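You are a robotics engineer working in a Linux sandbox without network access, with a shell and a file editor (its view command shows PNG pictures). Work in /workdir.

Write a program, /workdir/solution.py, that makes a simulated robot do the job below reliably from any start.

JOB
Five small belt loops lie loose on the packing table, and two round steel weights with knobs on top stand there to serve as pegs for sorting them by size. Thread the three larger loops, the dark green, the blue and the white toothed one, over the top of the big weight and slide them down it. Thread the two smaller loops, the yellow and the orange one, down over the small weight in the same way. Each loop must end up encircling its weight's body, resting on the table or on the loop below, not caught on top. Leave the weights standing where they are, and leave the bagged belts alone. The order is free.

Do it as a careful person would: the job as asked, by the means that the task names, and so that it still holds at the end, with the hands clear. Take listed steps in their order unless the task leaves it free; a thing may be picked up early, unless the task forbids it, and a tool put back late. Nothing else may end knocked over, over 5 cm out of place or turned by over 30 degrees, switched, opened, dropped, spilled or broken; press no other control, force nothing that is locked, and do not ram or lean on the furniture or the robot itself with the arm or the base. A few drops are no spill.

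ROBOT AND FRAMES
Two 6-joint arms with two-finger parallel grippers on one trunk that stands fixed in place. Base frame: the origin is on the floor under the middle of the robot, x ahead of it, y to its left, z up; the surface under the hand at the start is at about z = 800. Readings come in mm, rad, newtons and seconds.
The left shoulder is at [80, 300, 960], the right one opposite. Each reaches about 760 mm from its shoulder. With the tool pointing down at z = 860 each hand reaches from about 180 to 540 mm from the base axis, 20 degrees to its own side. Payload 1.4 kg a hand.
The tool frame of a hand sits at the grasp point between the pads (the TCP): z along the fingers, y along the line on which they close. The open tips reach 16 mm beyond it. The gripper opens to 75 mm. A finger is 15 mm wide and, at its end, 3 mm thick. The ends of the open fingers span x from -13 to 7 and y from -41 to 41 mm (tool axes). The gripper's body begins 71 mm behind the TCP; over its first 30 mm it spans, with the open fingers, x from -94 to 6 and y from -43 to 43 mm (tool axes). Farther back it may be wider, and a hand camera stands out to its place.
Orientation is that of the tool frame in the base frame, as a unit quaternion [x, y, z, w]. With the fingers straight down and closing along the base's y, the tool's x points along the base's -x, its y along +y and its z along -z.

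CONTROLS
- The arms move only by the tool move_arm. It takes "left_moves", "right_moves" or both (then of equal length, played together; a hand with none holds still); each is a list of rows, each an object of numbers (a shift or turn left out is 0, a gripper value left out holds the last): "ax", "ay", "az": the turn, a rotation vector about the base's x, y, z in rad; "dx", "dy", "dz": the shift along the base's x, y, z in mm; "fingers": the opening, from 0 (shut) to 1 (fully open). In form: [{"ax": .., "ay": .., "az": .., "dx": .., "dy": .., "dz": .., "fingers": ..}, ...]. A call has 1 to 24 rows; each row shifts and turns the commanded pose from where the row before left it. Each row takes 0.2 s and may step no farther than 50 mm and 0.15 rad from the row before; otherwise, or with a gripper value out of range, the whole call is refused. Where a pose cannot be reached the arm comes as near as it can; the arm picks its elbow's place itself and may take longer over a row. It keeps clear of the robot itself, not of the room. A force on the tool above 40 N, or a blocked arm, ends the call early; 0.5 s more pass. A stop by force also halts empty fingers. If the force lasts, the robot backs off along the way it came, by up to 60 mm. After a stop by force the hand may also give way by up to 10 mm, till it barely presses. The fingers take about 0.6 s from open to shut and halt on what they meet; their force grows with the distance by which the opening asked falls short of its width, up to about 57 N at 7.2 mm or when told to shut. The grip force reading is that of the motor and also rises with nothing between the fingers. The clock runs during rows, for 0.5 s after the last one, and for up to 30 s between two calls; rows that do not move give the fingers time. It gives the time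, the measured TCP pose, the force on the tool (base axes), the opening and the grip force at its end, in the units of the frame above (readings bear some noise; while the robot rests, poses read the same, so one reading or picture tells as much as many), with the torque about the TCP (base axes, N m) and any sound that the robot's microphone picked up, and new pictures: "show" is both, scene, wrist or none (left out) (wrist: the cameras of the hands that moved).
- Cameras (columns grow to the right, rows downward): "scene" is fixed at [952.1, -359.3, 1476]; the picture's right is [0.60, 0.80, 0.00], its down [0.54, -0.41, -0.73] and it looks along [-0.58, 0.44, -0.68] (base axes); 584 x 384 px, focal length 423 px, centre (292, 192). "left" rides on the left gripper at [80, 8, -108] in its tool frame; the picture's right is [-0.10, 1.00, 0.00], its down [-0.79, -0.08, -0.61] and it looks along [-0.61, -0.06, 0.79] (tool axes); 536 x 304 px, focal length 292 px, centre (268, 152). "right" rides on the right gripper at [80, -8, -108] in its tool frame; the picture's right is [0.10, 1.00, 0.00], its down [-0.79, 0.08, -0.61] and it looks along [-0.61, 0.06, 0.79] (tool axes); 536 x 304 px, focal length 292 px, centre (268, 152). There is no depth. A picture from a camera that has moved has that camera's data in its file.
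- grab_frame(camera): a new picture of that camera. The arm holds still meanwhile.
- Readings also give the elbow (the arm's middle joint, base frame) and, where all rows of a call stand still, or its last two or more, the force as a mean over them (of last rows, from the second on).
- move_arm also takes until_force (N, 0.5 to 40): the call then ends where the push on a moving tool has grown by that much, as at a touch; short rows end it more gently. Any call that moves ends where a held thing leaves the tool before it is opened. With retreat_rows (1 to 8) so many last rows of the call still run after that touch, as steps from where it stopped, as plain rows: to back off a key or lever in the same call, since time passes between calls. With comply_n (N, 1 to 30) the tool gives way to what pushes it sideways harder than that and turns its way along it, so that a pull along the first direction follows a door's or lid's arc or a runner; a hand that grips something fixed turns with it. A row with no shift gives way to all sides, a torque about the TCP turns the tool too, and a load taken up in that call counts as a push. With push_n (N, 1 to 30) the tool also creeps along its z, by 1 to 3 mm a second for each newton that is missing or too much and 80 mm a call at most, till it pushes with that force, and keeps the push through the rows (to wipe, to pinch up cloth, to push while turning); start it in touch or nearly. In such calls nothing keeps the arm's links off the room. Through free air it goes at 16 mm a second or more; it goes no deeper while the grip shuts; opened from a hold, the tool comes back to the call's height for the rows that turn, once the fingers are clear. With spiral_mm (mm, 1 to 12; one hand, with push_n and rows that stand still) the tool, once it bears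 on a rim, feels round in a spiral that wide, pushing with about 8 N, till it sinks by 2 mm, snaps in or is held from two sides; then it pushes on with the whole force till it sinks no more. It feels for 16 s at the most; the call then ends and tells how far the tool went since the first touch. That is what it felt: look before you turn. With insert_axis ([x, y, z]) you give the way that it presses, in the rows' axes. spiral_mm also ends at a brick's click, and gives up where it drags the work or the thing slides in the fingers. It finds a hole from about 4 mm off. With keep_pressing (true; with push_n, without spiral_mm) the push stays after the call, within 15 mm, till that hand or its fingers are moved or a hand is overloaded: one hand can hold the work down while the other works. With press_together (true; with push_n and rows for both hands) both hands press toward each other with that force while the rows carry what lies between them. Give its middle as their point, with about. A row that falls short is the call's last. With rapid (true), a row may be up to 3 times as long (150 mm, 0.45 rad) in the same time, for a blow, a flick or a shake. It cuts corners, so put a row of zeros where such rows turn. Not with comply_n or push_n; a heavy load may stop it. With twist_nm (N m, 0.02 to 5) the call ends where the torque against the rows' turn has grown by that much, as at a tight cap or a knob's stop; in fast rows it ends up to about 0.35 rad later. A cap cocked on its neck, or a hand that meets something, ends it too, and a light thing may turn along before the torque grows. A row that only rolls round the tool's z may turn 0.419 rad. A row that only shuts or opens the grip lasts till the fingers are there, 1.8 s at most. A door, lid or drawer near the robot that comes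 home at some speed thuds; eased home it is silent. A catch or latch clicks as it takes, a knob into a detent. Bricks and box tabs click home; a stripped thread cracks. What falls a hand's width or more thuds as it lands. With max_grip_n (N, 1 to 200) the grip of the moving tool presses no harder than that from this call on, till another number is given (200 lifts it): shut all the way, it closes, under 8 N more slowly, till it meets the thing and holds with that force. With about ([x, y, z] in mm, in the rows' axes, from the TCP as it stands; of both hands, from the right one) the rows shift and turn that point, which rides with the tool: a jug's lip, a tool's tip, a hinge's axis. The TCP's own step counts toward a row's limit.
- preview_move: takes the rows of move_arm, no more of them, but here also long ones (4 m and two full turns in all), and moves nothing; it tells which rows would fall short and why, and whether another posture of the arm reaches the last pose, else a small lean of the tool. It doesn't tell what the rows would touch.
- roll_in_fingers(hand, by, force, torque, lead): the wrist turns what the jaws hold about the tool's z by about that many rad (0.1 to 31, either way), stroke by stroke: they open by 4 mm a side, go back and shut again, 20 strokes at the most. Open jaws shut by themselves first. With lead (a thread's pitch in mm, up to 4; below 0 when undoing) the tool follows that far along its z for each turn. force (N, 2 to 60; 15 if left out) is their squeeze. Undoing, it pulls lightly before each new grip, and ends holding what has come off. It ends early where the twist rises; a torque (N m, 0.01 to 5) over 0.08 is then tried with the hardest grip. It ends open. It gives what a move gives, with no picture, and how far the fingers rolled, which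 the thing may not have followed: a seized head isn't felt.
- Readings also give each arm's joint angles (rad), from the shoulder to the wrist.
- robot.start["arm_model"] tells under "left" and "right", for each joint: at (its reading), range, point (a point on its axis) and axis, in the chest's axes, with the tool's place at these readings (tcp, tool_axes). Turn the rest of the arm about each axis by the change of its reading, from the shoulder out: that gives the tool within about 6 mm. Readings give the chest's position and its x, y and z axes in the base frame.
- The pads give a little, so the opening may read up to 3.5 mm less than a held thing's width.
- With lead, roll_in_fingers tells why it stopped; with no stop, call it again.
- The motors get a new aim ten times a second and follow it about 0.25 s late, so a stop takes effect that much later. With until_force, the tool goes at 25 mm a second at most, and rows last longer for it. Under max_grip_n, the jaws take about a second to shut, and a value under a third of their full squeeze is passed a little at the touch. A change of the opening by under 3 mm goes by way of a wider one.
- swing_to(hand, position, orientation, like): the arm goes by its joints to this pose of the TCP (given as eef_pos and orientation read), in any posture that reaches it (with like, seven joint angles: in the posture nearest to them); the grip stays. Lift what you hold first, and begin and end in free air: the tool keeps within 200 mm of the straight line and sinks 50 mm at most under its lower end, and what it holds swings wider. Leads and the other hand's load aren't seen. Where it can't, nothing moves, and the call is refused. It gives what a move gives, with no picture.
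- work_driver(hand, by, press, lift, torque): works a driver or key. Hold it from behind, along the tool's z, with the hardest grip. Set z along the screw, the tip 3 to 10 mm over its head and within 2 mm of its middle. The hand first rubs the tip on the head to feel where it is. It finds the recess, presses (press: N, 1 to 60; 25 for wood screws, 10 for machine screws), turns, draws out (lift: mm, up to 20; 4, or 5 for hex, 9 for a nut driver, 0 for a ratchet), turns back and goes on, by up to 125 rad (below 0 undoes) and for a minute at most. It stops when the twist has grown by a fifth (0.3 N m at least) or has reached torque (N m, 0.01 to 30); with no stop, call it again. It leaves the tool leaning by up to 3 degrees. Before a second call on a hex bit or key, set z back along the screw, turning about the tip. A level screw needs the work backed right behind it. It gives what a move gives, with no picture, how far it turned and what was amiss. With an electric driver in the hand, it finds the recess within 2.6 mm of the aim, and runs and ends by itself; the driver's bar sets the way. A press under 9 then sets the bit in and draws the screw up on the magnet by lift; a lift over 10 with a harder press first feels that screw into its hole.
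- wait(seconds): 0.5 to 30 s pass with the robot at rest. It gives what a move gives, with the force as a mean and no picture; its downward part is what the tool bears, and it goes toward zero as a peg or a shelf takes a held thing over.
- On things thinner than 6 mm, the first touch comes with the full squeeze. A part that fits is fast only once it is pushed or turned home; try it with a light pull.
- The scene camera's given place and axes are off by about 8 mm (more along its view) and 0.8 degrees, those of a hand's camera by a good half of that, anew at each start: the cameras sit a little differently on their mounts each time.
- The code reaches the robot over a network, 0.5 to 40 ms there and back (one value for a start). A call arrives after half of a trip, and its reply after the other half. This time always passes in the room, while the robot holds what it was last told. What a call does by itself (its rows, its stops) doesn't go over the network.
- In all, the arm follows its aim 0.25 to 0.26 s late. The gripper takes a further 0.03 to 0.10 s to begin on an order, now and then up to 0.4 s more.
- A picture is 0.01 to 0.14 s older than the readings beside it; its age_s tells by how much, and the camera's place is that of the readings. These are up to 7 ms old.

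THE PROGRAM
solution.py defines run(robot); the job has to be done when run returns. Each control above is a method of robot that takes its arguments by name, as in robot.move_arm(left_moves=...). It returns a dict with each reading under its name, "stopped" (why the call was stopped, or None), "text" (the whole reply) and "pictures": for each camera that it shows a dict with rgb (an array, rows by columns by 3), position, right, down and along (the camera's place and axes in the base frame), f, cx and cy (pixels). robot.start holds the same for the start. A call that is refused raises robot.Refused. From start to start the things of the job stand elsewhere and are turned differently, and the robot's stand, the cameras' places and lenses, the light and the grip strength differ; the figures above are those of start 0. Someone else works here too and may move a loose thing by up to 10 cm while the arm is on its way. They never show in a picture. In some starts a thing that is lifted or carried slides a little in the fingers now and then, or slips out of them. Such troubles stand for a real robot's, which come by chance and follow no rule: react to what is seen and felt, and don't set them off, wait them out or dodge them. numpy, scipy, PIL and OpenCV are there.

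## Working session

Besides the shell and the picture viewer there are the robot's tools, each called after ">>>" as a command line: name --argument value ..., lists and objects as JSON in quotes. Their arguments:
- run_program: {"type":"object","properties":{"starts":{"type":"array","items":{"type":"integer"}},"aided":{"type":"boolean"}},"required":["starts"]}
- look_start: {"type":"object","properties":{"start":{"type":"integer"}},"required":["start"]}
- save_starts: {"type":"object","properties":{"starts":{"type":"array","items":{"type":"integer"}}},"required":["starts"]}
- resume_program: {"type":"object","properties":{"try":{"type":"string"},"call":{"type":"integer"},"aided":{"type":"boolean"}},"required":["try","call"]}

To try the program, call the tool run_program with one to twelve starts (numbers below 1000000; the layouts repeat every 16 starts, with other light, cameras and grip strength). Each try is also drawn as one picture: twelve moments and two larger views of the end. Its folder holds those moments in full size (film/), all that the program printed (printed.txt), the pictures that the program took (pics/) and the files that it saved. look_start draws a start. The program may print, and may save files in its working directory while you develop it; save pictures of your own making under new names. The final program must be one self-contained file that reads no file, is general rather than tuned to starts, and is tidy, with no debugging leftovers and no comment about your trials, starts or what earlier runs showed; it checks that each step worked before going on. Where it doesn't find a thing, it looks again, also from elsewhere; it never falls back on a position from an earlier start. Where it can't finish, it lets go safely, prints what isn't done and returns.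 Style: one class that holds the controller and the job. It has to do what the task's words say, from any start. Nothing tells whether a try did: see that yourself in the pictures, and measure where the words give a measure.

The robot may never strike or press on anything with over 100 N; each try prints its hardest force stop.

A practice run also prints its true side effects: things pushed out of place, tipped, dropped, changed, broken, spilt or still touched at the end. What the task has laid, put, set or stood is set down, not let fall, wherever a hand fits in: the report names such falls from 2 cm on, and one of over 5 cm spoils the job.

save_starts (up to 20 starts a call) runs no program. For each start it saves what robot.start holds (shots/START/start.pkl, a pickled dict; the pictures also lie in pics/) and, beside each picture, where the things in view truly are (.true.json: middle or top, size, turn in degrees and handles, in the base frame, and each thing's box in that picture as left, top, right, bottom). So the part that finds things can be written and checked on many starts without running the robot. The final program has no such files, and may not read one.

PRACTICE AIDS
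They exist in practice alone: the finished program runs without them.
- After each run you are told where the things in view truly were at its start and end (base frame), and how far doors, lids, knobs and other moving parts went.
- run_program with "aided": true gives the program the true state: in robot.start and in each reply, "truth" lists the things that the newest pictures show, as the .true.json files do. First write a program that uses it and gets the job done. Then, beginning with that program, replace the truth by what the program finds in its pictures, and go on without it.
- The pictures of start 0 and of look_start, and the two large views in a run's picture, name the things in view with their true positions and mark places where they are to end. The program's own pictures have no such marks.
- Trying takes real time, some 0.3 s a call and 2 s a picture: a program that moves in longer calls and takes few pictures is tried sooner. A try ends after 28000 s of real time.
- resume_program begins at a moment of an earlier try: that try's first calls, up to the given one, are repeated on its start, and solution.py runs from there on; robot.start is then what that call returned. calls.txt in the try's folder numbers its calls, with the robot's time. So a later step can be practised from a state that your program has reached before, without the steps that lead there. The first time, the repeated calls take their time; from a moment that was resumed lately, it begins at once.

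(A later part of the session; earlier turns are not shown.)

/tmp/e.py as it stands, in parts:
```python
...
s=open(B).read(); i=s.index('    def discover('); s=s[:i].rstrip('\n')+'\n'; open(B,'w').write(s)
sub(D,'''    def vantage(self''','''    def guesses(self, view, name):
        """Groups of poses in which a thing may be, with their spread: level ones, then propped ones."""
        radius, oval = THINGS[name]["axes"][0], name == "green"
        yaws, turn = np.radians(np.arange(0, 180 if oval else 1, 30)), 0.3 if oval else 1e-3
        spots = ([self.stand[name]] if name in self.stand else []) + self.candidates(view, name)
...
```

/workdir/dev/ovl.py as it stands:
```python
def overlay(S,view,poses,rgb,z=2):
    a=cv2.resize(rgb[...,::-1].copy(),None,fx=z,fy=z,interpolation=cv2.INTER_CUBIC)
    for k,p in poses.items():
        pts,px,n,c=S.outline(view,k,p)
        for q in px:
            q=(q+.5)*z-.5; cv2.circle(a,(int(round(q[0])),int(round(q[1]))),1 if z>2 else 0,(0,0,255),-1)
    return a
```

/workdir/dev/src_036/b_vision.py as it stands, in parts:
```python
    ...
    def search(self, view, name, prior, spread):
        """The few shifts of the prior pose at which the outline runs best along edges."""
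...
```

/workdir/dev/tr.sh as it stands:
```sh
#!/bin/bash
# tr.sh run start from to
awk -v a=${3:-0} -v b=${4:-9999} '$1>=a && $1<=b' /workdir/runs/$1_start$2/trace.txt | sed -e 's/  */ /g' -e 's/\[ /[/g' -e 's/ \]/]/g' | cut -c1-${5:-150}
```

```bash
cd /workdir && for s in 134 143; do echo == $s; grep -n "SETBACK" runs/036_start$s/trace.txt; done; dev/tr.sh 036 134 28 75 170
```

```text
== 134
73: 44  74.0 SETBACK the white loop is no longer in the fingers
74: 45  74.8 SETBACK stopped in row 1 (right hand): the held thing left the tool; the commanded pose is now the measured one
115: 70 119.0 SETBACK the big weight is not under the loop
== 143
20: 10  20.8 SETBACK the blue loop is not under the hand
39: 24  50.9 SETBACK the blue loop is no longer in the fingers
62: 39  76.7 SETBACK the big weight is out of reach with this grip
199:129 220.5 SETBACK the orange loop caught on the small weight
 28 46.2 grip 6.3 -> 6.6
 29 47.8 move r [584.9 -57. 845.6] lean 35 hd 40 miss [-0.1 -0.3 2.5] rot 0.0 F [0.5, -0.4, -2.5] op 6.6 T
 30 48.5 TRUTH blue [604.0, -87.0, 817.0] -> [603.0, -86.0, 808.0] tilt 0
 30 48.5 match v11 blue 0.69 [-0.3 -0.5 -17.8] [0.2 -0.2 -0.3] n 71 sp 3.0
 31 50.8 move r [585. -56.6 903.2] lean 35 hd 40 miss [-1.1 -0.1 0.9] rot 0.2 F [-0.4, -0.6, -1.6] op 6.6 
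 32 52.5 move r [562.8 -106.7 903.5] lean 24 hd 21 miss [-0.9 -1.5 -2.6] rot 0.5 F [-1.9, -0.1, 0.0] op 74.8 
 33 53.3 match v12 big 0.86 [6.5 -6.6 1.] [-0.6 -1.1 0.] n 231 sp 11.8
 33 53.3 fix [11.5 10.3 -0.6] [-2.8 -1.5 -0.]
 33 53.3 match v12 blue 0.73 [1.3 0.9 -1.7] [-0.6 0.6 -0.] n 82 sp 4.0
 34 56.0 move r [457.2 -137.6 902.] lean 0 hd 22 miss [2.4 2. -0.1] rot 0.5 F [-5.5, -2.5, -2.4] op 74.8 
 35 56.7 match v13 white 0.72 [-0.1 8.9 -0.5] [-1. -0.7 0.] n 151 sp 12.7
 35 56.7 fix [12.9 -0.4 -0.2] [-1.7 -0.8 -0.]
 35 56.7 match v13 yellow 0.66 [14. -1.1 -1.2] [-0.5 -0. -0.] n 65 sp 15.0
 35 56.7 match v13 big 0.81 [1.9 -20.7 0.5] [-0.5 -0. -0.] n 163 sp 15.0
 35 56.7 CHOOSE white None right lean 35 nu 60 excess -3
 36 60.9 move r [454.2 -99.1 903.1] lean 35 hd 30 miss [-1.9 -0.7 -2.5] rot 0.4 F [3.4, 2.1, 0.3] op 30.1 
 37 62.7 move r [454.2 -99.1 847.1] lean 35 hd 30 miss [-0.1 -1.4 -1.2] rot 0.3 F [0.4, -0.7, 2.1] op 30.1 
 38 63.4 match v14 white 0.64 [-4. 4.4 -3.2] [1.7 1. -0.] n 128 sp 7.8
 38 63.4 fix [16.1 -3.3 1.9] [-3.5 -1.7 -0.]
 39 65.0 move r [454.2 -99.1 847.1] lean 35 hd 30 miss [-1.1 -0.7 -0.1] rot 0.1 F [-1.0, 0.3, 1.9] op 30.1 
 40 67.4 move r [454.2 -99.1 810.1] lean 35 hd 30 miss [-1.8 -0.8 -7.3] rot 0.3 F [-1.6, -2.0, 9.5] op 30.1 T
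 41 68.6 move r [454.2 -99.1 825.5] lean 35 hd 30 miss [-0.4 0.1 -0.5] rot 0.3 F [0.4, 1.6, -1.9] op 30.1 T
 42 69.7 grip 0.0 -> 6.6
 43 72.1 move r [454.9 -99.1 911.3] lean 35 hd 30 miss [0.6 0.2 1.1] rot 0.2 F [-0.7, 0.4, -2.6] op 6.6 
 44 74.0 SETBACK the white loop is no longer in the fingers
 45 74.8 SETBACK stopped in row 1 (right hand): the held thing left the tool; the commanded pose is now the measured one
 46 77.7 move r [300. -380. 950.] lean 0 hd -17 miss [-0.2 -0. -1.6] rot 0.5 F [3.1, -0.2, 1.6] op 0.0 
 47 77.7 TRUTH white [466.0, -126.0, 808.0] -> [576.0, -187.0, 815.0] tilt 10
 47 77.7 discover v15 None white [590.4 -198.3 800.] 0 [576.0, -187.0, 815.0] 10
 48 82.1 move r [548. -206.4 903.1] lean 12 hd 11 miss [-0.3 -0.8 -3.4] rot 0.1 F [-7.6, -1.9, -1.2] op 74.8 
 49 82.8 match v16 white 0.68 [5.7 2.3 9.2] [-9.2 -6.6 0.] n 149 sp 26.4
 49 82.8 fix [21.8 -21.4 -5.3] [5.7 4.8 0.]
 49 82.8 match v16 green 0.39 [-5.3 -16.4 -1.2] [0.3 -0. -16.1] n 85 sp 15.0
 49 82.8 CHOOSE white None right lean 35 nu 70 excess 0
 50 85.1 move r [554. -223.7 909.6] lean 12 hd 11 miss [0. -0.1 1.8] rot 0.2 F [7.4, 0.9, 2.4] op 74.8 
 51 87.3 move r [571.7 -164.7 903.1] lean 35 hd 20 miss [-1.5 -1.6 0.8] rot 0.3 F [6.0, 1.4, 0.6] op 30.4 
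 52 89.1 move r [571.7 -164.7 847.1] lean 35 hd 20 miss [-1.5 0.3 -1.8] rot 0.3 F [-0.3, -0.7, 2.2] op 30.4 
 53 89.8 match v17 white 0.59 [0.8 -4. -9.3] [1.7 0.3 -0.] n 109 sp 7.5
 53 89.8 fix [20.7 -15.7 0.3] [4. 4.6 -0.]
 54 91.5 move r [571.7 -164.7 844.6] lean 35 hd 20 miss [-1.6 -0.6 -1.2] rot 0.4 F [0.6, -0.3, 1.8] op 30.4 
 55 93.9 move r [571.7 -164.7 810.1] lean 35 hd 20 miss [-1.4 -0.3 -7.8] rot 0.5 F [-0.9, 0.6, 6.1] op 30.1 T
 56 94.8 move r [571.7 -164.7 823.4] lean 35 hd 20 miss [1.3 0.8 3.9] rot 0.8 F [-0.8, 0.5, -2.0] op 30.4 T
 57 95.8 move r [571.7 -164.7 823.4] lean 35 hd 20 miss [0.6 -0.5 3.7] rot 0.4 F [3.6, 1.3, -1.4] op 30.4 
 58 96.8 move r [571.7 -164.7 823.4] lean 35 hd 20 miss [-0.2 0.8 1.8] rot 0.3 F [3.1, 1.3, -2.2] op 30.4 
 59 97.9 grip 0.0 -> 2.2
 60 100.3 move r [572.8 -166.1 911.2] lean 35 hd 20 miss [0.2 0.7 1.6] rot 0.2 F [1.1, 1.4, -2.1] op 2.2 
 61 101.5 move r [575.1 -208.6 911.1] lean 35 hd 19 miss [-0.6 -0.8 0.6] rot 0.3 F [6.1, 1.8, 0.1] op 2.2 
 62 102.2 TRUTH green [617.0, -242.0, 806.0] -> [620.0, -241.0, 806.0] tilt 0
 62 102.2 match v18 white 0.76 [-1.3 0.8 1.3] [-0.4 1.2 0.] n 106 sp 5.0
 62 102.2 match v18 big 0.40 [19.6 10.5 2.1] [0.3 0.5 -0.] n 223 sp 10.9
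 62 102.2 discover v18 right big False False [609.0, -88.0, 833.0] 0
 63 102.2 discover v19 None big [622.1 -84.6 800.] 0 [609.0, -88.0, 833.0] 0
 64 109.6 move r [528.8 -208.5 943.1] lean 35 hd 21 miss [0.5 -0.4 -1.] rot 0.5 F [3.7, 0.0, 0.9] op 2.2 
 65 110.4 match v20 white 0.73 [0. -0.3 0.2] [0. -0. -0.] n 106 sp 5.0
 65 110.4 match v20 big 0.43 [8.5 -3.4 1.1] [0.7 0.4 0.] n 212 sp 11.2
 65 110.4 discover v20 right big [622.6 -90.6 800.] 0 [609.0, -88.0, 833.0] 0
 66 113.2 move r [577. -195.4 910.6] lean 35 hd 20 miss [0.3 1. -1.8] rot 0.2 F [-4.7, -1.8, -1.3] op 2.2 
 67 114.0 match v21 white 0.77 [-0. 0.1 -0.] [-0. -0. 0.] n 106 sp 5.0
 67 114.0 match v21 big 0.43 [18.7 -1.4 0.5] [0.6 0.4 -0.] n 222 sp 11.5
 67 114.0 rel seen [-46.6 -136.4 64.5] true [-32. -127. 72.] tilt 1.2 10 fix [12. -13.6 0.5] [3.4 4.2 0.3]
 67 114.0 match v21 green 0.45 [-20.2 -4.8 -2.3] [0.3 -0. -16.3] n 40 sp 15.0
 67 114.0 DESCENT white (array([0., 0., 74.]), 7.2) (array([-0.5, 1.5, 49.1]), 5.5) (array([-4.5, 2.5, 18.5]), 2.1)
 68 117.1 move r [604.7 -66. 909.6] lean 36 hd 40 miss [-0.1 -0.7 -2.8] rot 0.2 F [-10.2, -5.0, -1.2] op 2.2 
 69 118.3 move r [604.7 -66. 897.6] lean 36 hd 40 miss [-0.9 1.5 1.] rot 0.3 F [0.5, -0.9, 1.1] op 2.2 
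 70 119.0 match v22 white 0.74 [-0. -0.4 0.2] [-0. -0. -0.] n 106 sp 5.0
 70 119.0 match v22 big 0.23 [0.9 -1.1 -1.5] [-0.1 0.3 -0.] n 104 sp 6.8
 70 119.0 SETBACK the big weight is not under the loop
 71 121.2 move r [605.5 -67.5 909.6] lean 36 hd 40 miss [-1.7 0.5 -4.] rot 0.4 F [-3.0, -0.8, -1.7] op 2.2 
 72 123.0 move r [586.4 -195.1 910.5] lean 35 hd 20 miss [0.3 1.6 3.3] rot 0.5 F [8.8, 2.2, 0.4] op 2.2 
 73 123.7 match v23 white 0.76 [0.1 0.4 -0.3] [0.1 0.1 0.] n 106 sp 5.0
 73 123.7 match v23 big 0.41 [0.6 0. 3.6] [0. -0.7 0.] n 219 sp 14.4
 73 123.7 discover v23 right big False False [609.0, -88.0, 833.0] 0
 74 123.7 discover v24 None big [622. -85. 800.] 0 [609.0, -88.0, 833.0] 0
 75 132.1 move r [528.6 -208.8 943.1] lean 35 hd 21 miss [-0.7 1. 1.4] rot 0.1 F [6.1, 1.9, -0.1] op 2.2 
```

```bash
cd /workdir && dev/tr.sh 036 134 75 100 170; echo; dev/tr.sh 036 143 8 60 170
```

```text
 75 132.1 move r [528.6 -208.8 943.1] lean 35 hd 21 miss [-0.7 1. 1.4] rot 0.1 F [6.1, 1.9, -0.1] op 2.2 
 76 132.8 match v25 white 0.74 [0.1 0.1 0.2] [0. -0. -0.] n 105 sp 5.0
 76 132.8 match v25 big 0.75 [-3.6 -3.8 3.6] [6.1 3.9 -0.] n 211 sp 14.6
 76 132.8 rel seen [-79.4 -139.6 99.8] true [-71. -141. 100.] tilt 7.1 9 fix [6.2 5.1 2.6] [-2.7 0.4 0.2]
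 76 132.8 match v25 green 0.73 [-3.1 -0.5 -1.7] [0.1 -0. -4.1] n 53 sp 15.0
 76 132.8 DESCENT white (array([0., 0., 74.]), 7.2) (array([-1. , 1.5, 49.1]), 5.4) (array([-4.5, 2.5, 18.5]), 2.1)
 77 136.2 move r [594. -60.5 909.4] lean 36 hd 40 miss [1.3 2.2 0.1] rot 0.1 F [-6.2, -2.7, -0.6] op 2.2 
 78 137.4 move r [594. -60.5 897.4] lean 36 hd 40 miss [-0.2 1.1 0.7] rot 0.3 F [-0.9, -0.9, 0.6] op 2.2 
 79 138.2 match v26 white 0.64 [-0.2 -0.2 -0.1] [-0.2 -0.1 0.] n 106 sp 5.0
 79 138.2 match v26 big 0.70 [-13.8 3.5 2.] [0.7 1.2 0.] n 115 sp 7.5
 79 138.2 rel seen [12. -4. 46.5] true [11. -3. 47.] tilt 1.4 3 fix [17.9 2.7 0.] [-3.3 -0.8 0.2]
 80 140.4 move r [594.1 -60.3 897.6] lean 36 hd 40 miss [-1.3 -0.2 2.7] rot 0.3 F [5.4, 1.5, -0.2] op 2.2 
 81 141.2 match v27 white 0.65 [0.3 0. -0.2] [-0. -0. -0.] n 106 sp 5.0
 81 141.2 match v27 big 0.69 [0.3 -0.2 -0.1] [0. 0.3 -0.] n 106 sp 4.2
 81 141.2 rel seen [1. 0.5 46.4] true [1. 1. 46.] tilt 0.5 2 fix [17.2 2.9 -0.1] [-3.4 -1.1 0.2]
 82 143.8 move r [592.9 -58.8 872.9] lean 36 hd 40 miss [0.3 -0.2 1.] rot 0.1 F [1.4, 0.2, 1.4] op 2.2 
 83 144.6 match v28 white 0.63 [0.1 0.3 -0.1] [-0.2 -0.1 -0.] n 95 sp 5.0
 83 144.6 match v28 big 0.79 [-2. -0.5 0.] [0.3 0.8 0.] n 112 sp 2.6
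 83 144.6 rel seen [-0.1 2.7 22.7] true [-1. 2. 23.] tilt 0.9 1 fix [18.2 3.7 -0.6] [-3.6 -1.9 0.2]
 84 147.4 move r [589.4 -58.2 842.4] lean 36 hd 40 miss [0.3 1. 0.9] rot 0.4 F [1.1, 0.2, 2.0] op 2.2 T
 85 148.1 match v29 white 0.67 [0.2 -0.2 -0.1] [-0.3 0.2 0.] n 66 sp 5.0
 85 148.1 match v29 big 0.72 [1.3 -0.8 -0.3] [-0. 0.4 -0.] n 96 sp 2.6
 85 148.1 rel seen [-6.3 1.9 -7.4] true [-7. 1. -7.] tilt 0.4 0 fix [16.5 4.5 -0.5] [-3.6 -2.3 0.1]
 86 150.2 move r [585.5 -56.1 841.5] lean 36 hd 40 miss [-1.8 0.6 -0.6] rot 0.3 F [3.8, 0.8, -0.4] op 2.2 T
 87 151.3 grip 7.2 -> 6.4
 88 152.8 move r [585.7 -56.1 852.7] lean 36 hd 40 miss [-1.6 -0.4 0.3] rot 0.0 F [-0.3, -0.7, -2.1] op 6.4 T
 89 153.6 TRUTH white [602.0, -87.0, 826.0] -> [602.0, -86.0, 824.0] tilt 0
 89 153.6 match v30 white 0.57 [-1.1 -1.1 -11.5] [0.8 0.1 -0.] n 71 sp 3.0
 90 155.9 move r [587.3 -55.6 903.1] lean 36 hd 40 miss [-0.7 0.1 -0.6] rot 0.0 F [0.0, 0.4, -2.1] op 6.4 
 91 157.7 move r [563.4 -107.4 903.5] lean 24 hd 21 miss [-1.5 0.2 -1.9] rot 0.6 F [-4.3, -1.0, -1.9] op 75.0 
 92 158.4 match v31 big 0.81 [5.6 -6.2 0.8] [-0.7 -0.7 0.] n 199 sp 11.8
 92 158.4 fix [12.3 9.4 -0.8] [-2.9 -1.6 0.2]
 92 158.4 match v31 white 0.60 [0.6 -0.5 -0.2] [0.1 -0.5 -0.] n 102 sp 4.0
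 93 162.9 move r [300. -380. 950.] lean 0 hd -17 miss [-0.4 -1.8 -2.4] rot 0.5 F [6.0, -1.3, 0.5] op 75.0 
 94 165.4 move l [451.6 176.1 902.] lean 0 hd -18 miss [0.1 -0.3 -0.1] rot 0.5 F [-6.8, 2.1, -0.9] op 75.0 
 95 166.2 match v32 orange 0.66 [-5.8 -0.5 -1.3] [0.1 -3. -0.] n 118 sp 26.5
 95 166.2 fix [11.3 0.7 2.] [-0.1 3. 0.]
 95 166.2 match v32 yellow 0.56 [-28.6 1.3 -1.2] [0.2 0.4 0.] n 118 sp 15.0
 95 166.2 CHOOSE orange None left lean 30 nu 70 excess -1
 96 169.5 move l [461. 149.7 903.4] lean 30 hd -20 miss [-1.8 -2. -1.5] rot 0.3 F [4.5, -0.4, 0.7] op 30.1 
 97 171.4 move l [461. 149.7 839.] lean 30 hd -20 miss [0.1 -2.1 1.] rot 0.2 F [1.5, 0.5, 3.2] op 30.1 
 98 172.2 match v33 orange 0.73 [5.9 -2.1 4.8] [1.6 -0.3 0.] n 100 sp 7.2
 98 172.2 fix [5.6 3.7 -2.2] [-1.7 3.4 -0.]
 99 173.7 move l [461. 149.7 839.] lean 30 hd -20 miss [1.2 -1.8 1.3] rot 0.5 F [-2.9, 1.5, 0.2] op 30.1 
100 175.6 move l [461. 149.7 810.4] lean 30 hd -20 miss [1.1 -1.5 -7.9] rot 0.1 F [-3.0, 0.9, 9.3] op 30.1 T

 8 18.2 move r [451.2 -191.3 902.4] lean 44 hd 20 miss [2.1 -1.5 -0.1] rot 0.2 F [2.9, 2.2, 1.1] op 30.2 
 9 20.0 move r [451.2 -191.3 845.9] lean 44 hd 20 miss [3. 0.9 2.6] rot 0.4 F [0.2, 0.5, 2.2] op 30.2 
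 10 20.8 TRUTH blue [439.0, -139.0, 808.0] -> [519.0, -131.0, 808.0] tilt 0
 10 20.8 match v5 blue 0.06 [-5.3 -5.9 -1.9] [-0.2 0.3 0.] n 100 sp 7.9
 10 20.8 SETBACK the blue loop is not under the hand
 11 22.9 move r [448.1 -192.3 902.4] lean 44 hd 20 miss [-0.8 0.4 -1.5] rot 0.4 F [-0.3, 0.7, -2.2] op 30.2 
 12 25.4 move r [423.8 -161.1 902.] lean 0 hd 21 miss [0.7 0.5 0.8] rot 0.1 F [-3.8, -1.5, -0.4] op 75.0 
 13 26.2 match v6 blue 0.05 [-5. -2.2 -0.4] [-0. -0. -0.] n 119 sp 14.9
 13 26.2 discover v6 right blue [530.3 -141. 800.] 0 [519.0, -131.0, 808.0] 0
 14 34.3 move r [474.5 -159.9 942.6] lean 6 hd 19 miss [0.5 -0.3 -0.7] rot 0.2 F [-6.0, -2.6, -2.4] op 75.0 
 15 35.1 match v7 blue 0.63 [-3.9 -5.8 0.2] [-0.2 0.1 0.] n 119 sp 15.1
 15 35.1 fix [10.3 -8.7 0.] [3.2 -0.1 0.]
 15 35.1 match v7 white 0.72 [0.8 3. 0.] [0.3 -0.3 -0.] n 148 sp 15.0
 15 35.1 CHOOSE blue None right lean 40 nu 80 excess 7
 16 38.9 move r [530.6 -179.8 902.8] lean 40 hd 11 miss [-0.7 -0.1 -0.1] rot 0.4 F [4.4, 2.1, 0.0] op 30.6 
 17 40.6 move r [530.6 -179.8 846.3] lean 40 hd 11 miss [0.4 0.2 1.3] rot 0.4 F [0.2, 0.4, 1.9] op 30.6 
 18 41.4 match v8 blue 0.80 [2.7 2.3 -3.9] [0.3 0.3 0.] n 103 sp 8.0
 18 41.4 fix [7.3 -10.7 4.1] [2.9 -0.4 0.]
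 19 42.6 move r [530.6 -179.8 846.3] lean 40 hd 11 miss [1.3 0.7 2.] rot 0.3 F [-4.4, -0.4, 1.1] op 30.6 
 20 44.8 move r [530.6 -179.8 809.8] lean 40 hd 11 miss [0.7 -0.3 -7.] rot 0.2 F [-3.9, -1.2, 7.9] op 30.4 T
 21 46.0 move r [530.6 -179.8 824.2] lean 40 hd 11 miss [1. 0.5 3.3] rot 0.7 F [0.2, 1.0, -1.8] op 30.6 T
 22 47.0 move r [530.6 -179.8 824.2] lean 40 hd 11 miss [-0.3 0.2 -0.1] rot 0.2 F [5.1, 2.1, -0.5] op 30.6 
 23 48.1 grip 0.0 -> 6.2
 24 50.9 SETBACK the blue loop is no longer in the fingers
 25 53.9 move r [300. -380. 950.] lean 0 hd -17 miss [0.7 0.4 -2.1] rot 0.2 F [5.5, -0.9, 1.4] op 0.0 
 26 53.9 TRUTH blue [519.0, -131.0, 808.0] -> [520.0, -139.0, 808.0] tilt 0
 26 53.9 discover v9 None blue [525.5 -152.9 800.] 0 [520.0, -139.0, 808.0] 0
 27 57.0 move r [493.9 -162.9 902.6] lean 6 hd 18 miss [-0.9 1.9 0.] rot 0.3 F [-8.6, -3.2, -1.5] op 74.8 
 28 57.8 match v10 blue 0.66 [2.3 4.3 4.6] [-0.3 -0.3 -0.] n 118 sp 22.0
 28 57.8 fix [5.6 -15.5 -0.4] [3.1 -0. 0.]
 28 57.8 match v10 white 0.68 [-7.4 -4.4 0.5] [0.2 -0. -0.] n 94 sp 15.0
 28 57.8 CHOOSE blue None right lean 44 nu 80 excess 9
 29 61.5 move r [524.6 -191.8 902.4] lean 44 hd 10 miss [0.7 0.1 0.4] rot 0.2 F [0.0, 0.6, -1.2] op 30.4 
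 30 63.2 move r [524.6 -191.8 845.9] lean 44 hd 10 miss [0.7 -0.9 1.5] rot 0.5 F [-0.7, 0.7, 2.0] op 30.4 
 31 64.0 match v11 blue 0.79 [4.3 -0.2 -4.3] [0.3 0.4 0.] n 104 sp 7.7
 31 64.0 fix [1. -15. 4.1] [2.8 -0.4 0.]
 32 65.2 move r [524.6 -191.8 845.9] lean 44 hd 10 miss [-2.1 -0.3 -0.9] rot 0.2 F [-4.6, 0.1, 0.6] op 30.4 
 33 67.6 move r [524.6 -191.8 809.4] lean 44 hd 10 miss [0.3 -0.1 -6.7] rot 0.2 F [-4.7, -1.3, 7.4] op 30.3 T
 34 68.8 move r [524.6 -191.8 823.5] lean 44 hd 10 miss [0.4 -0.3 3.2] rot 0.5 F [0.4, 0.7, -3.4] op 30.4 T
 35 69.8 move r [524.6 -191.8 823.5] lean 44 hd 10 miss [-0.7 0. 1.4] rot 0.1 F [4.3, 2.4, -1.2] op 30.4 
 36 70.9 grip 0.0 -> 6.1
 37 73.3 move r [524.7 -192.2 910.2] lean 44 hd 10 miss [-0.5 0.6 -1.4] rot 0.1 F [0.1, 0.0, -3.6] op 5.2 
 38 75.9 move r [455.9 50.5 909.9] lean 44 hd 32 miss [-0.9 1.7 -1.1] rot 0.1 F [-5.3, -6.4, -1.8] op 4.4 
 39 76.7 match v12 blue 0.79 [-5. -0.9 -0.2] [6.7 -11.6 -0.] n 86 sp 5.0
 39 76.7 match v12 big 0.77 [-1. 2. 6.8] [0.6 -1.5 -0.] n 217 sp 15.5
 39 76.7 rel seen [-141.2 60.5 57.9] true [-142. 58. 58.] tilt 11.8 12 fix [4.8 -15.9 0.2] [2.2 1.1 -0.]
 39 76.7 SETBACK the big weight is out of reach with this grip
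 41 78.6 move r [460.6 48. 919.1] lean 42 hd 32 miss [0. 2. 3.2] rot 0.2 F [0.7, 1.2, -2.5] op 4.3 
 42 80.8 move r [521.3 -151.8 909.9] lean 31 hd 20 miss [-2.4 2.1 -1.7] rot 0.4 F [-4.6, -1.7, -1.0] op 3.5 
 43 83.0 move r [521.3 -151.8 838.9] lean 31 hd 20 miss [-0.3 1.1 0.] rot 0.3 F [0.5, 0.4, 1.5] op 3.5 
 44 84.5 move r [521.3 -151.8 816.9] lean 31 hd 20 miss [0.1 1.5 -5.4] rot 0.2 F [-1.8, -0.2, 3.7] op 3.4 T
 45 85.7 grip 8.4 -> 8.8
 46 87.3 move r [521.2 -153.2 832.6] lean 31 hd 20 miss [-1.6 -0.2 -0.3] rot 0.3 F [1.0, 0.0, -2.6] op 8.8 T
 47 88.0 TRUTH blue [432.0, 96.0, 891.0] -> [496.0, -104.0, 808.0] tilt 0
 47 88.0 match v14 blue 0.75 [-3.6 -2.1 -11.6] [-1. 1.4 0.] n 94 sp 3.0
 48 90.2 move r [522.8 -153. 903.7] lean 31 hd 20 miss [-0.5 0. -1.1] rot 0.1 F [-1.1, 0.0, -2.2] op 8.8 
 49 92.2 move r [474.4 -129.1 902.6] lean 6 hd 22 miss [-0.2 1.8 -0.7] rot 0.2 F [-6.0, -3.7, -2.0] op 75.0 
 50 93.0 match v15 blue 0.68 [-5. -3.6 -0.1] [-0.7 0.7 -0.] n 118 sp 15.4
 50 93.0 fix [8.6 -13.6 -0.1] [2.9 0.4 -0.]
 50 93.0 match v15 white 0.69 [4.5 2.2 0.2] [0.2 -0.1 -0.] n 149 sp 15.0
 50 93.0 CHOOSE blue None right lean 44 nu 70 excess 8
 51 97.0 move r [479.4 -87.1 902.4] lean 44 hd 30 miss [-0.1 1.2 0.8] rot 0.3 F [4.7, 1.5, 0.6] op 30.2 
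 52 98.8 move r [479.4 -87.1 845.9] lean 44 hd 30 miss [1.2 1.1 3.2] rot 0.5 F [-0.5, -0.6, 2.5] op 30.2 
 53 99.5 match v16 blue 0.78 [3.1 1.7 -3.9] [0.5 0.2 0.] n 93 sp 7.7
 53 99.5 fix [5.3 -14.9 3.5] [2.5 0.2 0.]
 54 100.9 move r [479.4 -87.1 845.9] lean 44 hd 30 miss [-3. -1. -1.3] rot 0.4 F [-3.9, -1.9, 1.0] op 30.2 
 55 101.9 move r [479.4 -87.1 845.9] lean 44 hd 30 miss [2.7 -0.2 2.7] rot 0.6 F [3.6, 2.1, -2.0] op 30.2 
 56 104.0 move r [479.4 -87.1 809.4] lean 44 hd 30 miss [-0.2 1.2 -6.8] rot 0.3 F [-5.5, -2.2, 7.9] op 30.2 T
 57 105.2 move r [479.4 -87.1 823.7] lean 44 hd 30 miss [0.1 1.6 2.3] rot 0.6 F [2.9, 0.2, -4.0] op 30.2 T
 58 106.2 move r [479.4 -87.1 823.7] lean 44 hd 30 miss [-0.4 0.8 0.8] rot 0.2 F [3.7, 2.1, -1.1] op 30.2 
 59 107.4 grip 0.0 -> 1.3
 60 109.8 move r [480.5 -87.5 910.1] lean 44 hd 30 miss [-0.2 0.3 -0.5] rot 0.2 F [-0.7, 0.0, -2.5] op 1.3 
```

```bash
cd /workdir && cat > dev/grips.py <<'E'
import glob,re,sys,numpy as np
R=[]
for f in sorted(sum((glob.glob('runs/%s_*/trace.txt'%r) for r in sys.argv[1:]),[])):
    name=None;cur=None
    for l in open(f):
        m=re.search(r'CHOOSE (\w+) .* lean (\d+)',l)
        if m: name,lean=m[1],int(m[2])
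        m=re.search(r'grip ([\d.]+) -> ([\d.]+)',l)
        if m:
            if float(m[1])==0: cur=dict(f=f[5:-10],name=name,lean=lean,op=float(m[2]),low=float(m[2]),lost=False,tilt=None); R.append(cur)
            else: cur=None
        if cur:
            m=re.search(r'move .* op ([\d.]+)',l)
            if m: cur['low']=min(cur['low'],float(m[1]))
            if 'no longer' in l: cur['lost']=True; cur=None
for n in ('blue','white','orange','yellow','green'):
    r=[x for x in R if x['name']==n]; op=np.array([x['op'] for x in r]); d=op-np.array([x['low'] for x in r])
    print(n,len(r),'op hist',np.histogram(op,np.arange(0,11))[0],'drift>1:',[(x['f'],x['op'],x['low'],x['lean']) for x in r if x['op']-x['low']>1],'lost',[(x['f'],x['op'],x['lean']) for x in r if x['lost']])
E
python3 dev/grips.py 023 024 025 028 030 035 036; ls runs | sed 's/_.*//' | uniq -c | tail -12
```

```text
blue 76 op hist [ 0 60  2  0  2  3  9  0  0  0] drift>1: [('036_start143', 6.1, 3.4, 44)] lost [('036_start143', 6.2, 40)]
white 76 op hist [ 1  0 56  1  3  2  9  4  0  0] drift>1: [('035_start120', 4.5, 3.1, 0)] lost [('036_start134', 6.6, 35)]
orange 68 op hist [ 0 38  0  5  5 10  9  1  0  0] drift>1: [('023_start3', 6.0, 3.6, 0), ('024_start20', 3.5, 1.6, 18), ('024_start30', 3.2, 1.4, 24)] lost []
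yellow 66 op hist [ 1 42  2  5  5  2  5  4  0  0] drift>1: [('030_start120', 3.4, 2.0, 0)] lost []
green 81 op hist [ 0 65  7  5  3  1  0  0  0  0] drift>1: [('024_start31', 3.0, 1.9, 47)] lost []
     12 024
     12 025
      8 026
      7 027
     12 028
      4 029
     12 030
      1 032
      1 033
      1 034
     12 035
     12 036
```

```bash
cd /workdir && for s in 131 139; do echo == $s; grep -B4 "not seen in the" runs/036_start$s/trace.txt | sed -e 's/  */ /g' | cut -c1-150; done; echo; grep -B12 -A3 "did not close" runs/036_start142/trace.txt | sed -e 's/  */ /g' | cut -c1-150
```

```text
== 131
 42 67.9 move r [369.2 -26.3 911.8] lean 24 hd 40 miss [0.8 0.2 0.5] rot 0.3 F [0.5, -0.4, -2.0] op 2.1 
 43 70.0 move r [ 521.4 -146.4 911.5] lean 24 hd 27 miss [ 0.4 -0.9 1. ] rot 0.1 F [-6.3, -1.3, -1.7] op 2.1 
 44 70.8 match v15 white 0.43 [ 7. 2.2 -1.3] [-0.2 -2.8 -0. ] n 96 sp 5.0
 44 70.8 match v15 white 0.45 [ 9.3 2.1 -2.7] [-0.6 -3.3 -0. ] n 96 sp 10.0
 44 70.8 SETBACK the white loop is not seen in the fingers
 45 72.6 move r [ 521.4 -146.4 911.5] lean 24 hd 27 miss [ 0.1 -0.5 0.8] rot 0.1 F [-3.5, 0.1, -1.2] op 2.1 
 46 73.3 match v16 white 0.44 [ 6.5 2.5 -1.1] [-0.3 -2.8 -0. ] n 95 sp 5.0
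 46 73.3 match v16 white 0.45 [ 9.5 2.5 -2.8] [-0.6 -3.4 -0. ] n 96 sp 10.0
 46 73.3 SETBACK the white loop is not seen in the fingers
== 139
 46 79.2 move l [359.1 -6. 910.3] lean 0 hd -40 miss [-0.5 0.1 -2.2] rot 0.4 F [-4.1, 5.1, -1.0] op 2.3 
 47 80.6 move l [408.3 35.2 914.7] lean 6 hd -30 miss [-0.6 0.1 0. ] rot 0.1 F [5.0, -4.6, 1.7] op 2.3 
 48 81.3 match v14 white 0.39 [ 7.2 -4.6 -2.8] [-5.5 -0.5 0. ] n 82 sp 5.0
 48 81.3 match v14 white 0.41 [ 7.8 -7.4 -5.8] [-7.1 -1.2 -0. ] n 84 sp 10.0
 48 81.3 SETBACK the white loop is not seen in the fingers
 49 83.2 move l [408.3 35.2 914.7] lean 6 hd -30 miss [ 0. 0.7 -0.3] rot 0.2 F [4.7, -2.4, 1.1] op 2.3 
 50 83.9 match v15 white 0.40 [ 7.2 -4.9 -3. ] [-5.3 -1. 0. ] n 84 sp 5.0
 50 83.9 match v15 white 0.41 [ 8.1 -7.8 -6.2] [-7.4 -1.3 0. ] n 84 sp 10.0
 50 83.9 SETBACK the white loop is not seen in the fingers
 51 85.8 move l [408.3 35.2 914.7] lean 6 hd -30 miss [-0.3 0.1 -0.1] rot 0.3 F [4.2, -3.6, 1.0] op 2.3 
 52 86.5 match v16 white 0.38 [ 7.4 -6. -3.7] [-5.7 -1.5 -0. ] n 84 sp 5.0
 52 86.5 match v16 white 0.41 [ 8.1 -8.6 -6.5] [-7.8 -1.5 0. ] n 84 sp 10.0
 52 86.5 SETBACK the white loop is not seen in the fingers

 94 150.9 fix [18.7 19.7 -0.2] [-0.6 -2.3 0. ]
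 94 150.9 match v29 big 0.76 [-3.4 4.9 -0.4] [-0.1 -0. 0. ] n 136 sp 15.0
 94 150.9 CHOOSE yellow None left lean 24 nu 70 excess -1
 95 153.8 move l [511.9 150.1 903.5] lean 24 hd -20 miss [-1.8 1.3 -1.1] rot 0.3 F [3.5, -2.1, -0.8] op 30.4 
 96 155.8 move l [511.9 150.1 843.3] lean 24 hd -20 miss [-0.6 -0.1 -5.3] rot 0.8 F [-1.1, -1.0, 1.7] op 30.4 
 97 156.5 match v30 yellow 0.79 [ 2.3 3.1 -5.1] [ 0.2 -0.3 0. ] n 113 sp 6.3
 97 156.5 fix [16.8 16.8 4.8] [-0.8 -2. 0. ]
 98 158.1 move l [511.9 150.1 843.2] lean 24 hd -20 miss [-1.1 0.9 -2.6] rot 0.6 F [2.5, -2.5, 1.3] op 30.4 
 99 160.4 move l [511.9 150.1 810.5] lean 24 hd -20 miss [-0.5 0.1 -7.2] rot 0.2 F [0.2, -0.7, 4.4] op 30.2 T
100 161.4 move l [511.9 150.1 821.4] lean 24 hd -20 miss [ 1.1 -0.1 0.3] rot 0.0 F [6.8, -2.4, -2.1] op 30.4 T
101 162.5 grip 0.0 -> 0.0
102 163.6 grip 30.0 -> 30.0
102 163.6 SETBACK the fingers did not close on the wall of the yellow loop
103 165.8 move l [510.3 150.4 903.5] lean 24 hd -20 miss [ 1.7 -0.8 3.7] rot 0.5 F [0.1, -0.9, -1.1] op 30.0 
104 167.3 move l [476.3 137.2 902.6] lean 6 hd -21 miss [ 2.4 -0.3 1.2] rot 0.2 F [-5.9, 3.5, -1.1] op 75.0 
105 168.1 TRUTH yellow [489.0, 103.0, 806.0] -> [523.0, 175.0, 806.0] tilt 0
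```

```bash
cd /workdir && python3 dev/vw.py 036:131 14 15 17 036:139 13 14 17 2>&1 | tail -3; cat dev/vw.py; grep -A6 "v17 white" runs/036_start131/trace.txt | sed -e 's/  */ /g' | cut -c1-150 | head
```

```text
    e=V[int(n)-1]; S=LoopSorter.__new__(LoopSorter); S.align=lambda v:0; S.opening=lambda h:e['opening']; S.tool=S.measured=lambda h:np.eye(4)
        ~~~^^^
ValueError: invalid literal for int() with base 10: '036:139'
import sys,pickle
sys.path.insert(0,'.'); exec(''.join(open('src/%s.py'%n).read() for n in ('a_head','b_vision'))+open('dev/ovl.py').read())
V=pickle.load(open(glob_dir+'/views.pkl','rb')) if 0 else None
import glob
d=sorted(glob.glob('runs/%s'%sys.argv[1].replace(':','_start') if ':' in sys.argv[1] else 'runs/%s*'%sys.argv[1]))[0]; V=pickle.load(open(d+'/views.pkl','rb')); ims=[]
z=2 if len(sys.argv)<=4 else 1.4
for n in sys.argv[2:]:
    e=V[int(n)-1]; S=LoopSorter.__new__(LoopSorter); S.align=lambda v:0; S.opening=lambda h:e['opening']; S.tool=S.measured=lambda h:np.eye(4)
    v=S.view(e['pic'],e['hand']); a=cv2.resize(e['pic']['rgb'][...,::-1].copy(),None,fx=z,fy=z,interpolation=cv2.INTER_CUBIC)
    best={}
    for m in e['matches']:
        if m['name'] not in best or m['share']>best[m['name']]['share']: best[m['name']]=m
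    for m in best.values():
        v['pose']=m['cam']; v['tool']=m['tool']; S.place=m['place']
        for q in S.outline(v,m['name'],m['pose'])[1]:
            q=(q+.5)*z-.5; cv2.circle(a,(int(round(q[0])),int(round(q[1]))),1,(0,0,255) if m['share']>.42 else (255,0,255),-1)
    cv2.putText(a,'v'+n+' '+' '.join('%s %.2f'%(k,m['share']) for k,m in best.items()),(4,a.shape[0]-8),0,.5,(0,255,255),1); ims.append(a)
H=max(a.shape[0] for a in ims); W=max(a.shape[1] for a in ims)
ims=[np.pad(a,((0,H-a.shape[0]),(0,W-a.shape[1]),(0,0))) for a in ims]
c=1 if z==2 else 2
while len(ims)%c: ims.append(ims[0]*0)
cv2.imwrite('view/s.png',np.vstack([np.hstack(ims[i:i+c]) for i in range(0,len(ims),c)]))
 48 75.9 match v17 white 0.48 [ 6.8 1.8 -1.2] [ 0.6 -2.5 -0. ] n 96 sp 5.0
 48 75.9 match v17 big 0.82 [-17.6 -8.2 -2.8] [-1.6 0.6 -0. ] n 203 sp 13.8
 48 75.9 rel seen [ 19.6 -116.8 58.8] true [ 12. -117. 62.] tilt 3.8 1 fix [-0.8 19.5 -2.7] [2.2 2. 0. ]
 48 75.9 DESCENT white (array([ 0., 0., 74.]), 7.2) (array([ 0. , 0. , 49.1]), 7.2) (array([-2.5, 1. , 18.5]), 3.8)
 49 78.7 move r [505.7 -36.6 913.5] lean 21 hd 50 miss [0.6 0.7 1.7] rot 0.3 F [-6.6, -3.1, -1.9] op 2.1 
 50 79.8 move r [505.7 -36.6 901.5] lean 21 hd 50 miss [-0. 0.7 2.2] rot 0.2 F [0.2, 0.5, 1.1] op 2.1 
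 51 80.6 match v18 white 0.61 [-2.7 0. 2.5] [-1.4 1.5 0. ] n 95 sp 5.0
```

View /workdir/view/s.png

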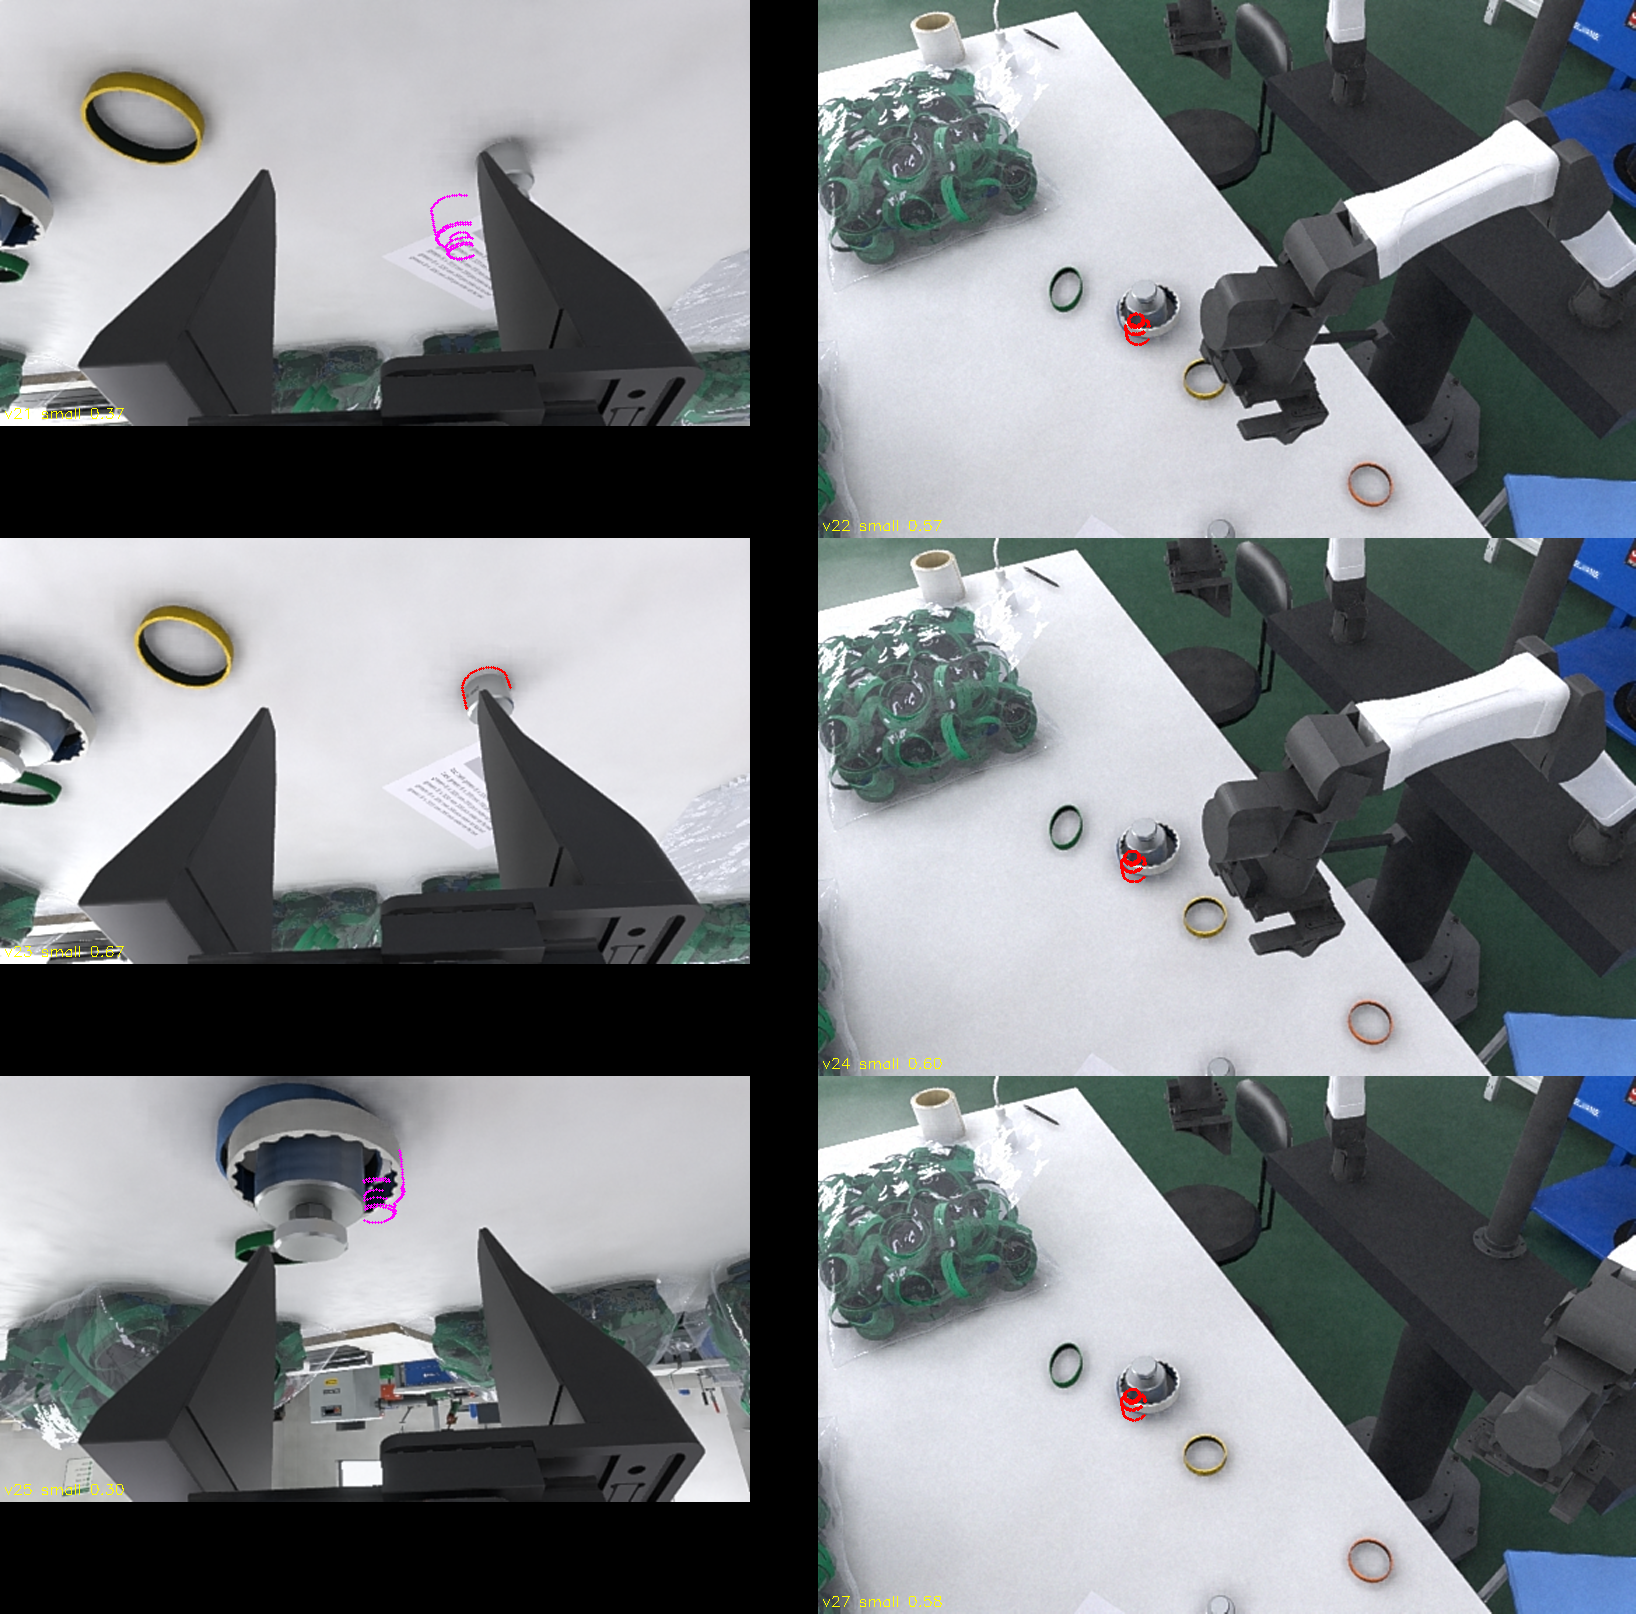

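```bash
cd /workdir && python3 dev/vw.py 036:131 15 17 && cp view/s.png view/a.png && python3 dev/vw.py 036:139 14 16 && python3 -c "
import cv2,numpy as np
a,b=cv2.imread('view/a.png'),cv2.imread('view/s.png'); cv2.imwrite('view/s.png',np.hstack([a,b]))"
```

```text
(no output)
```

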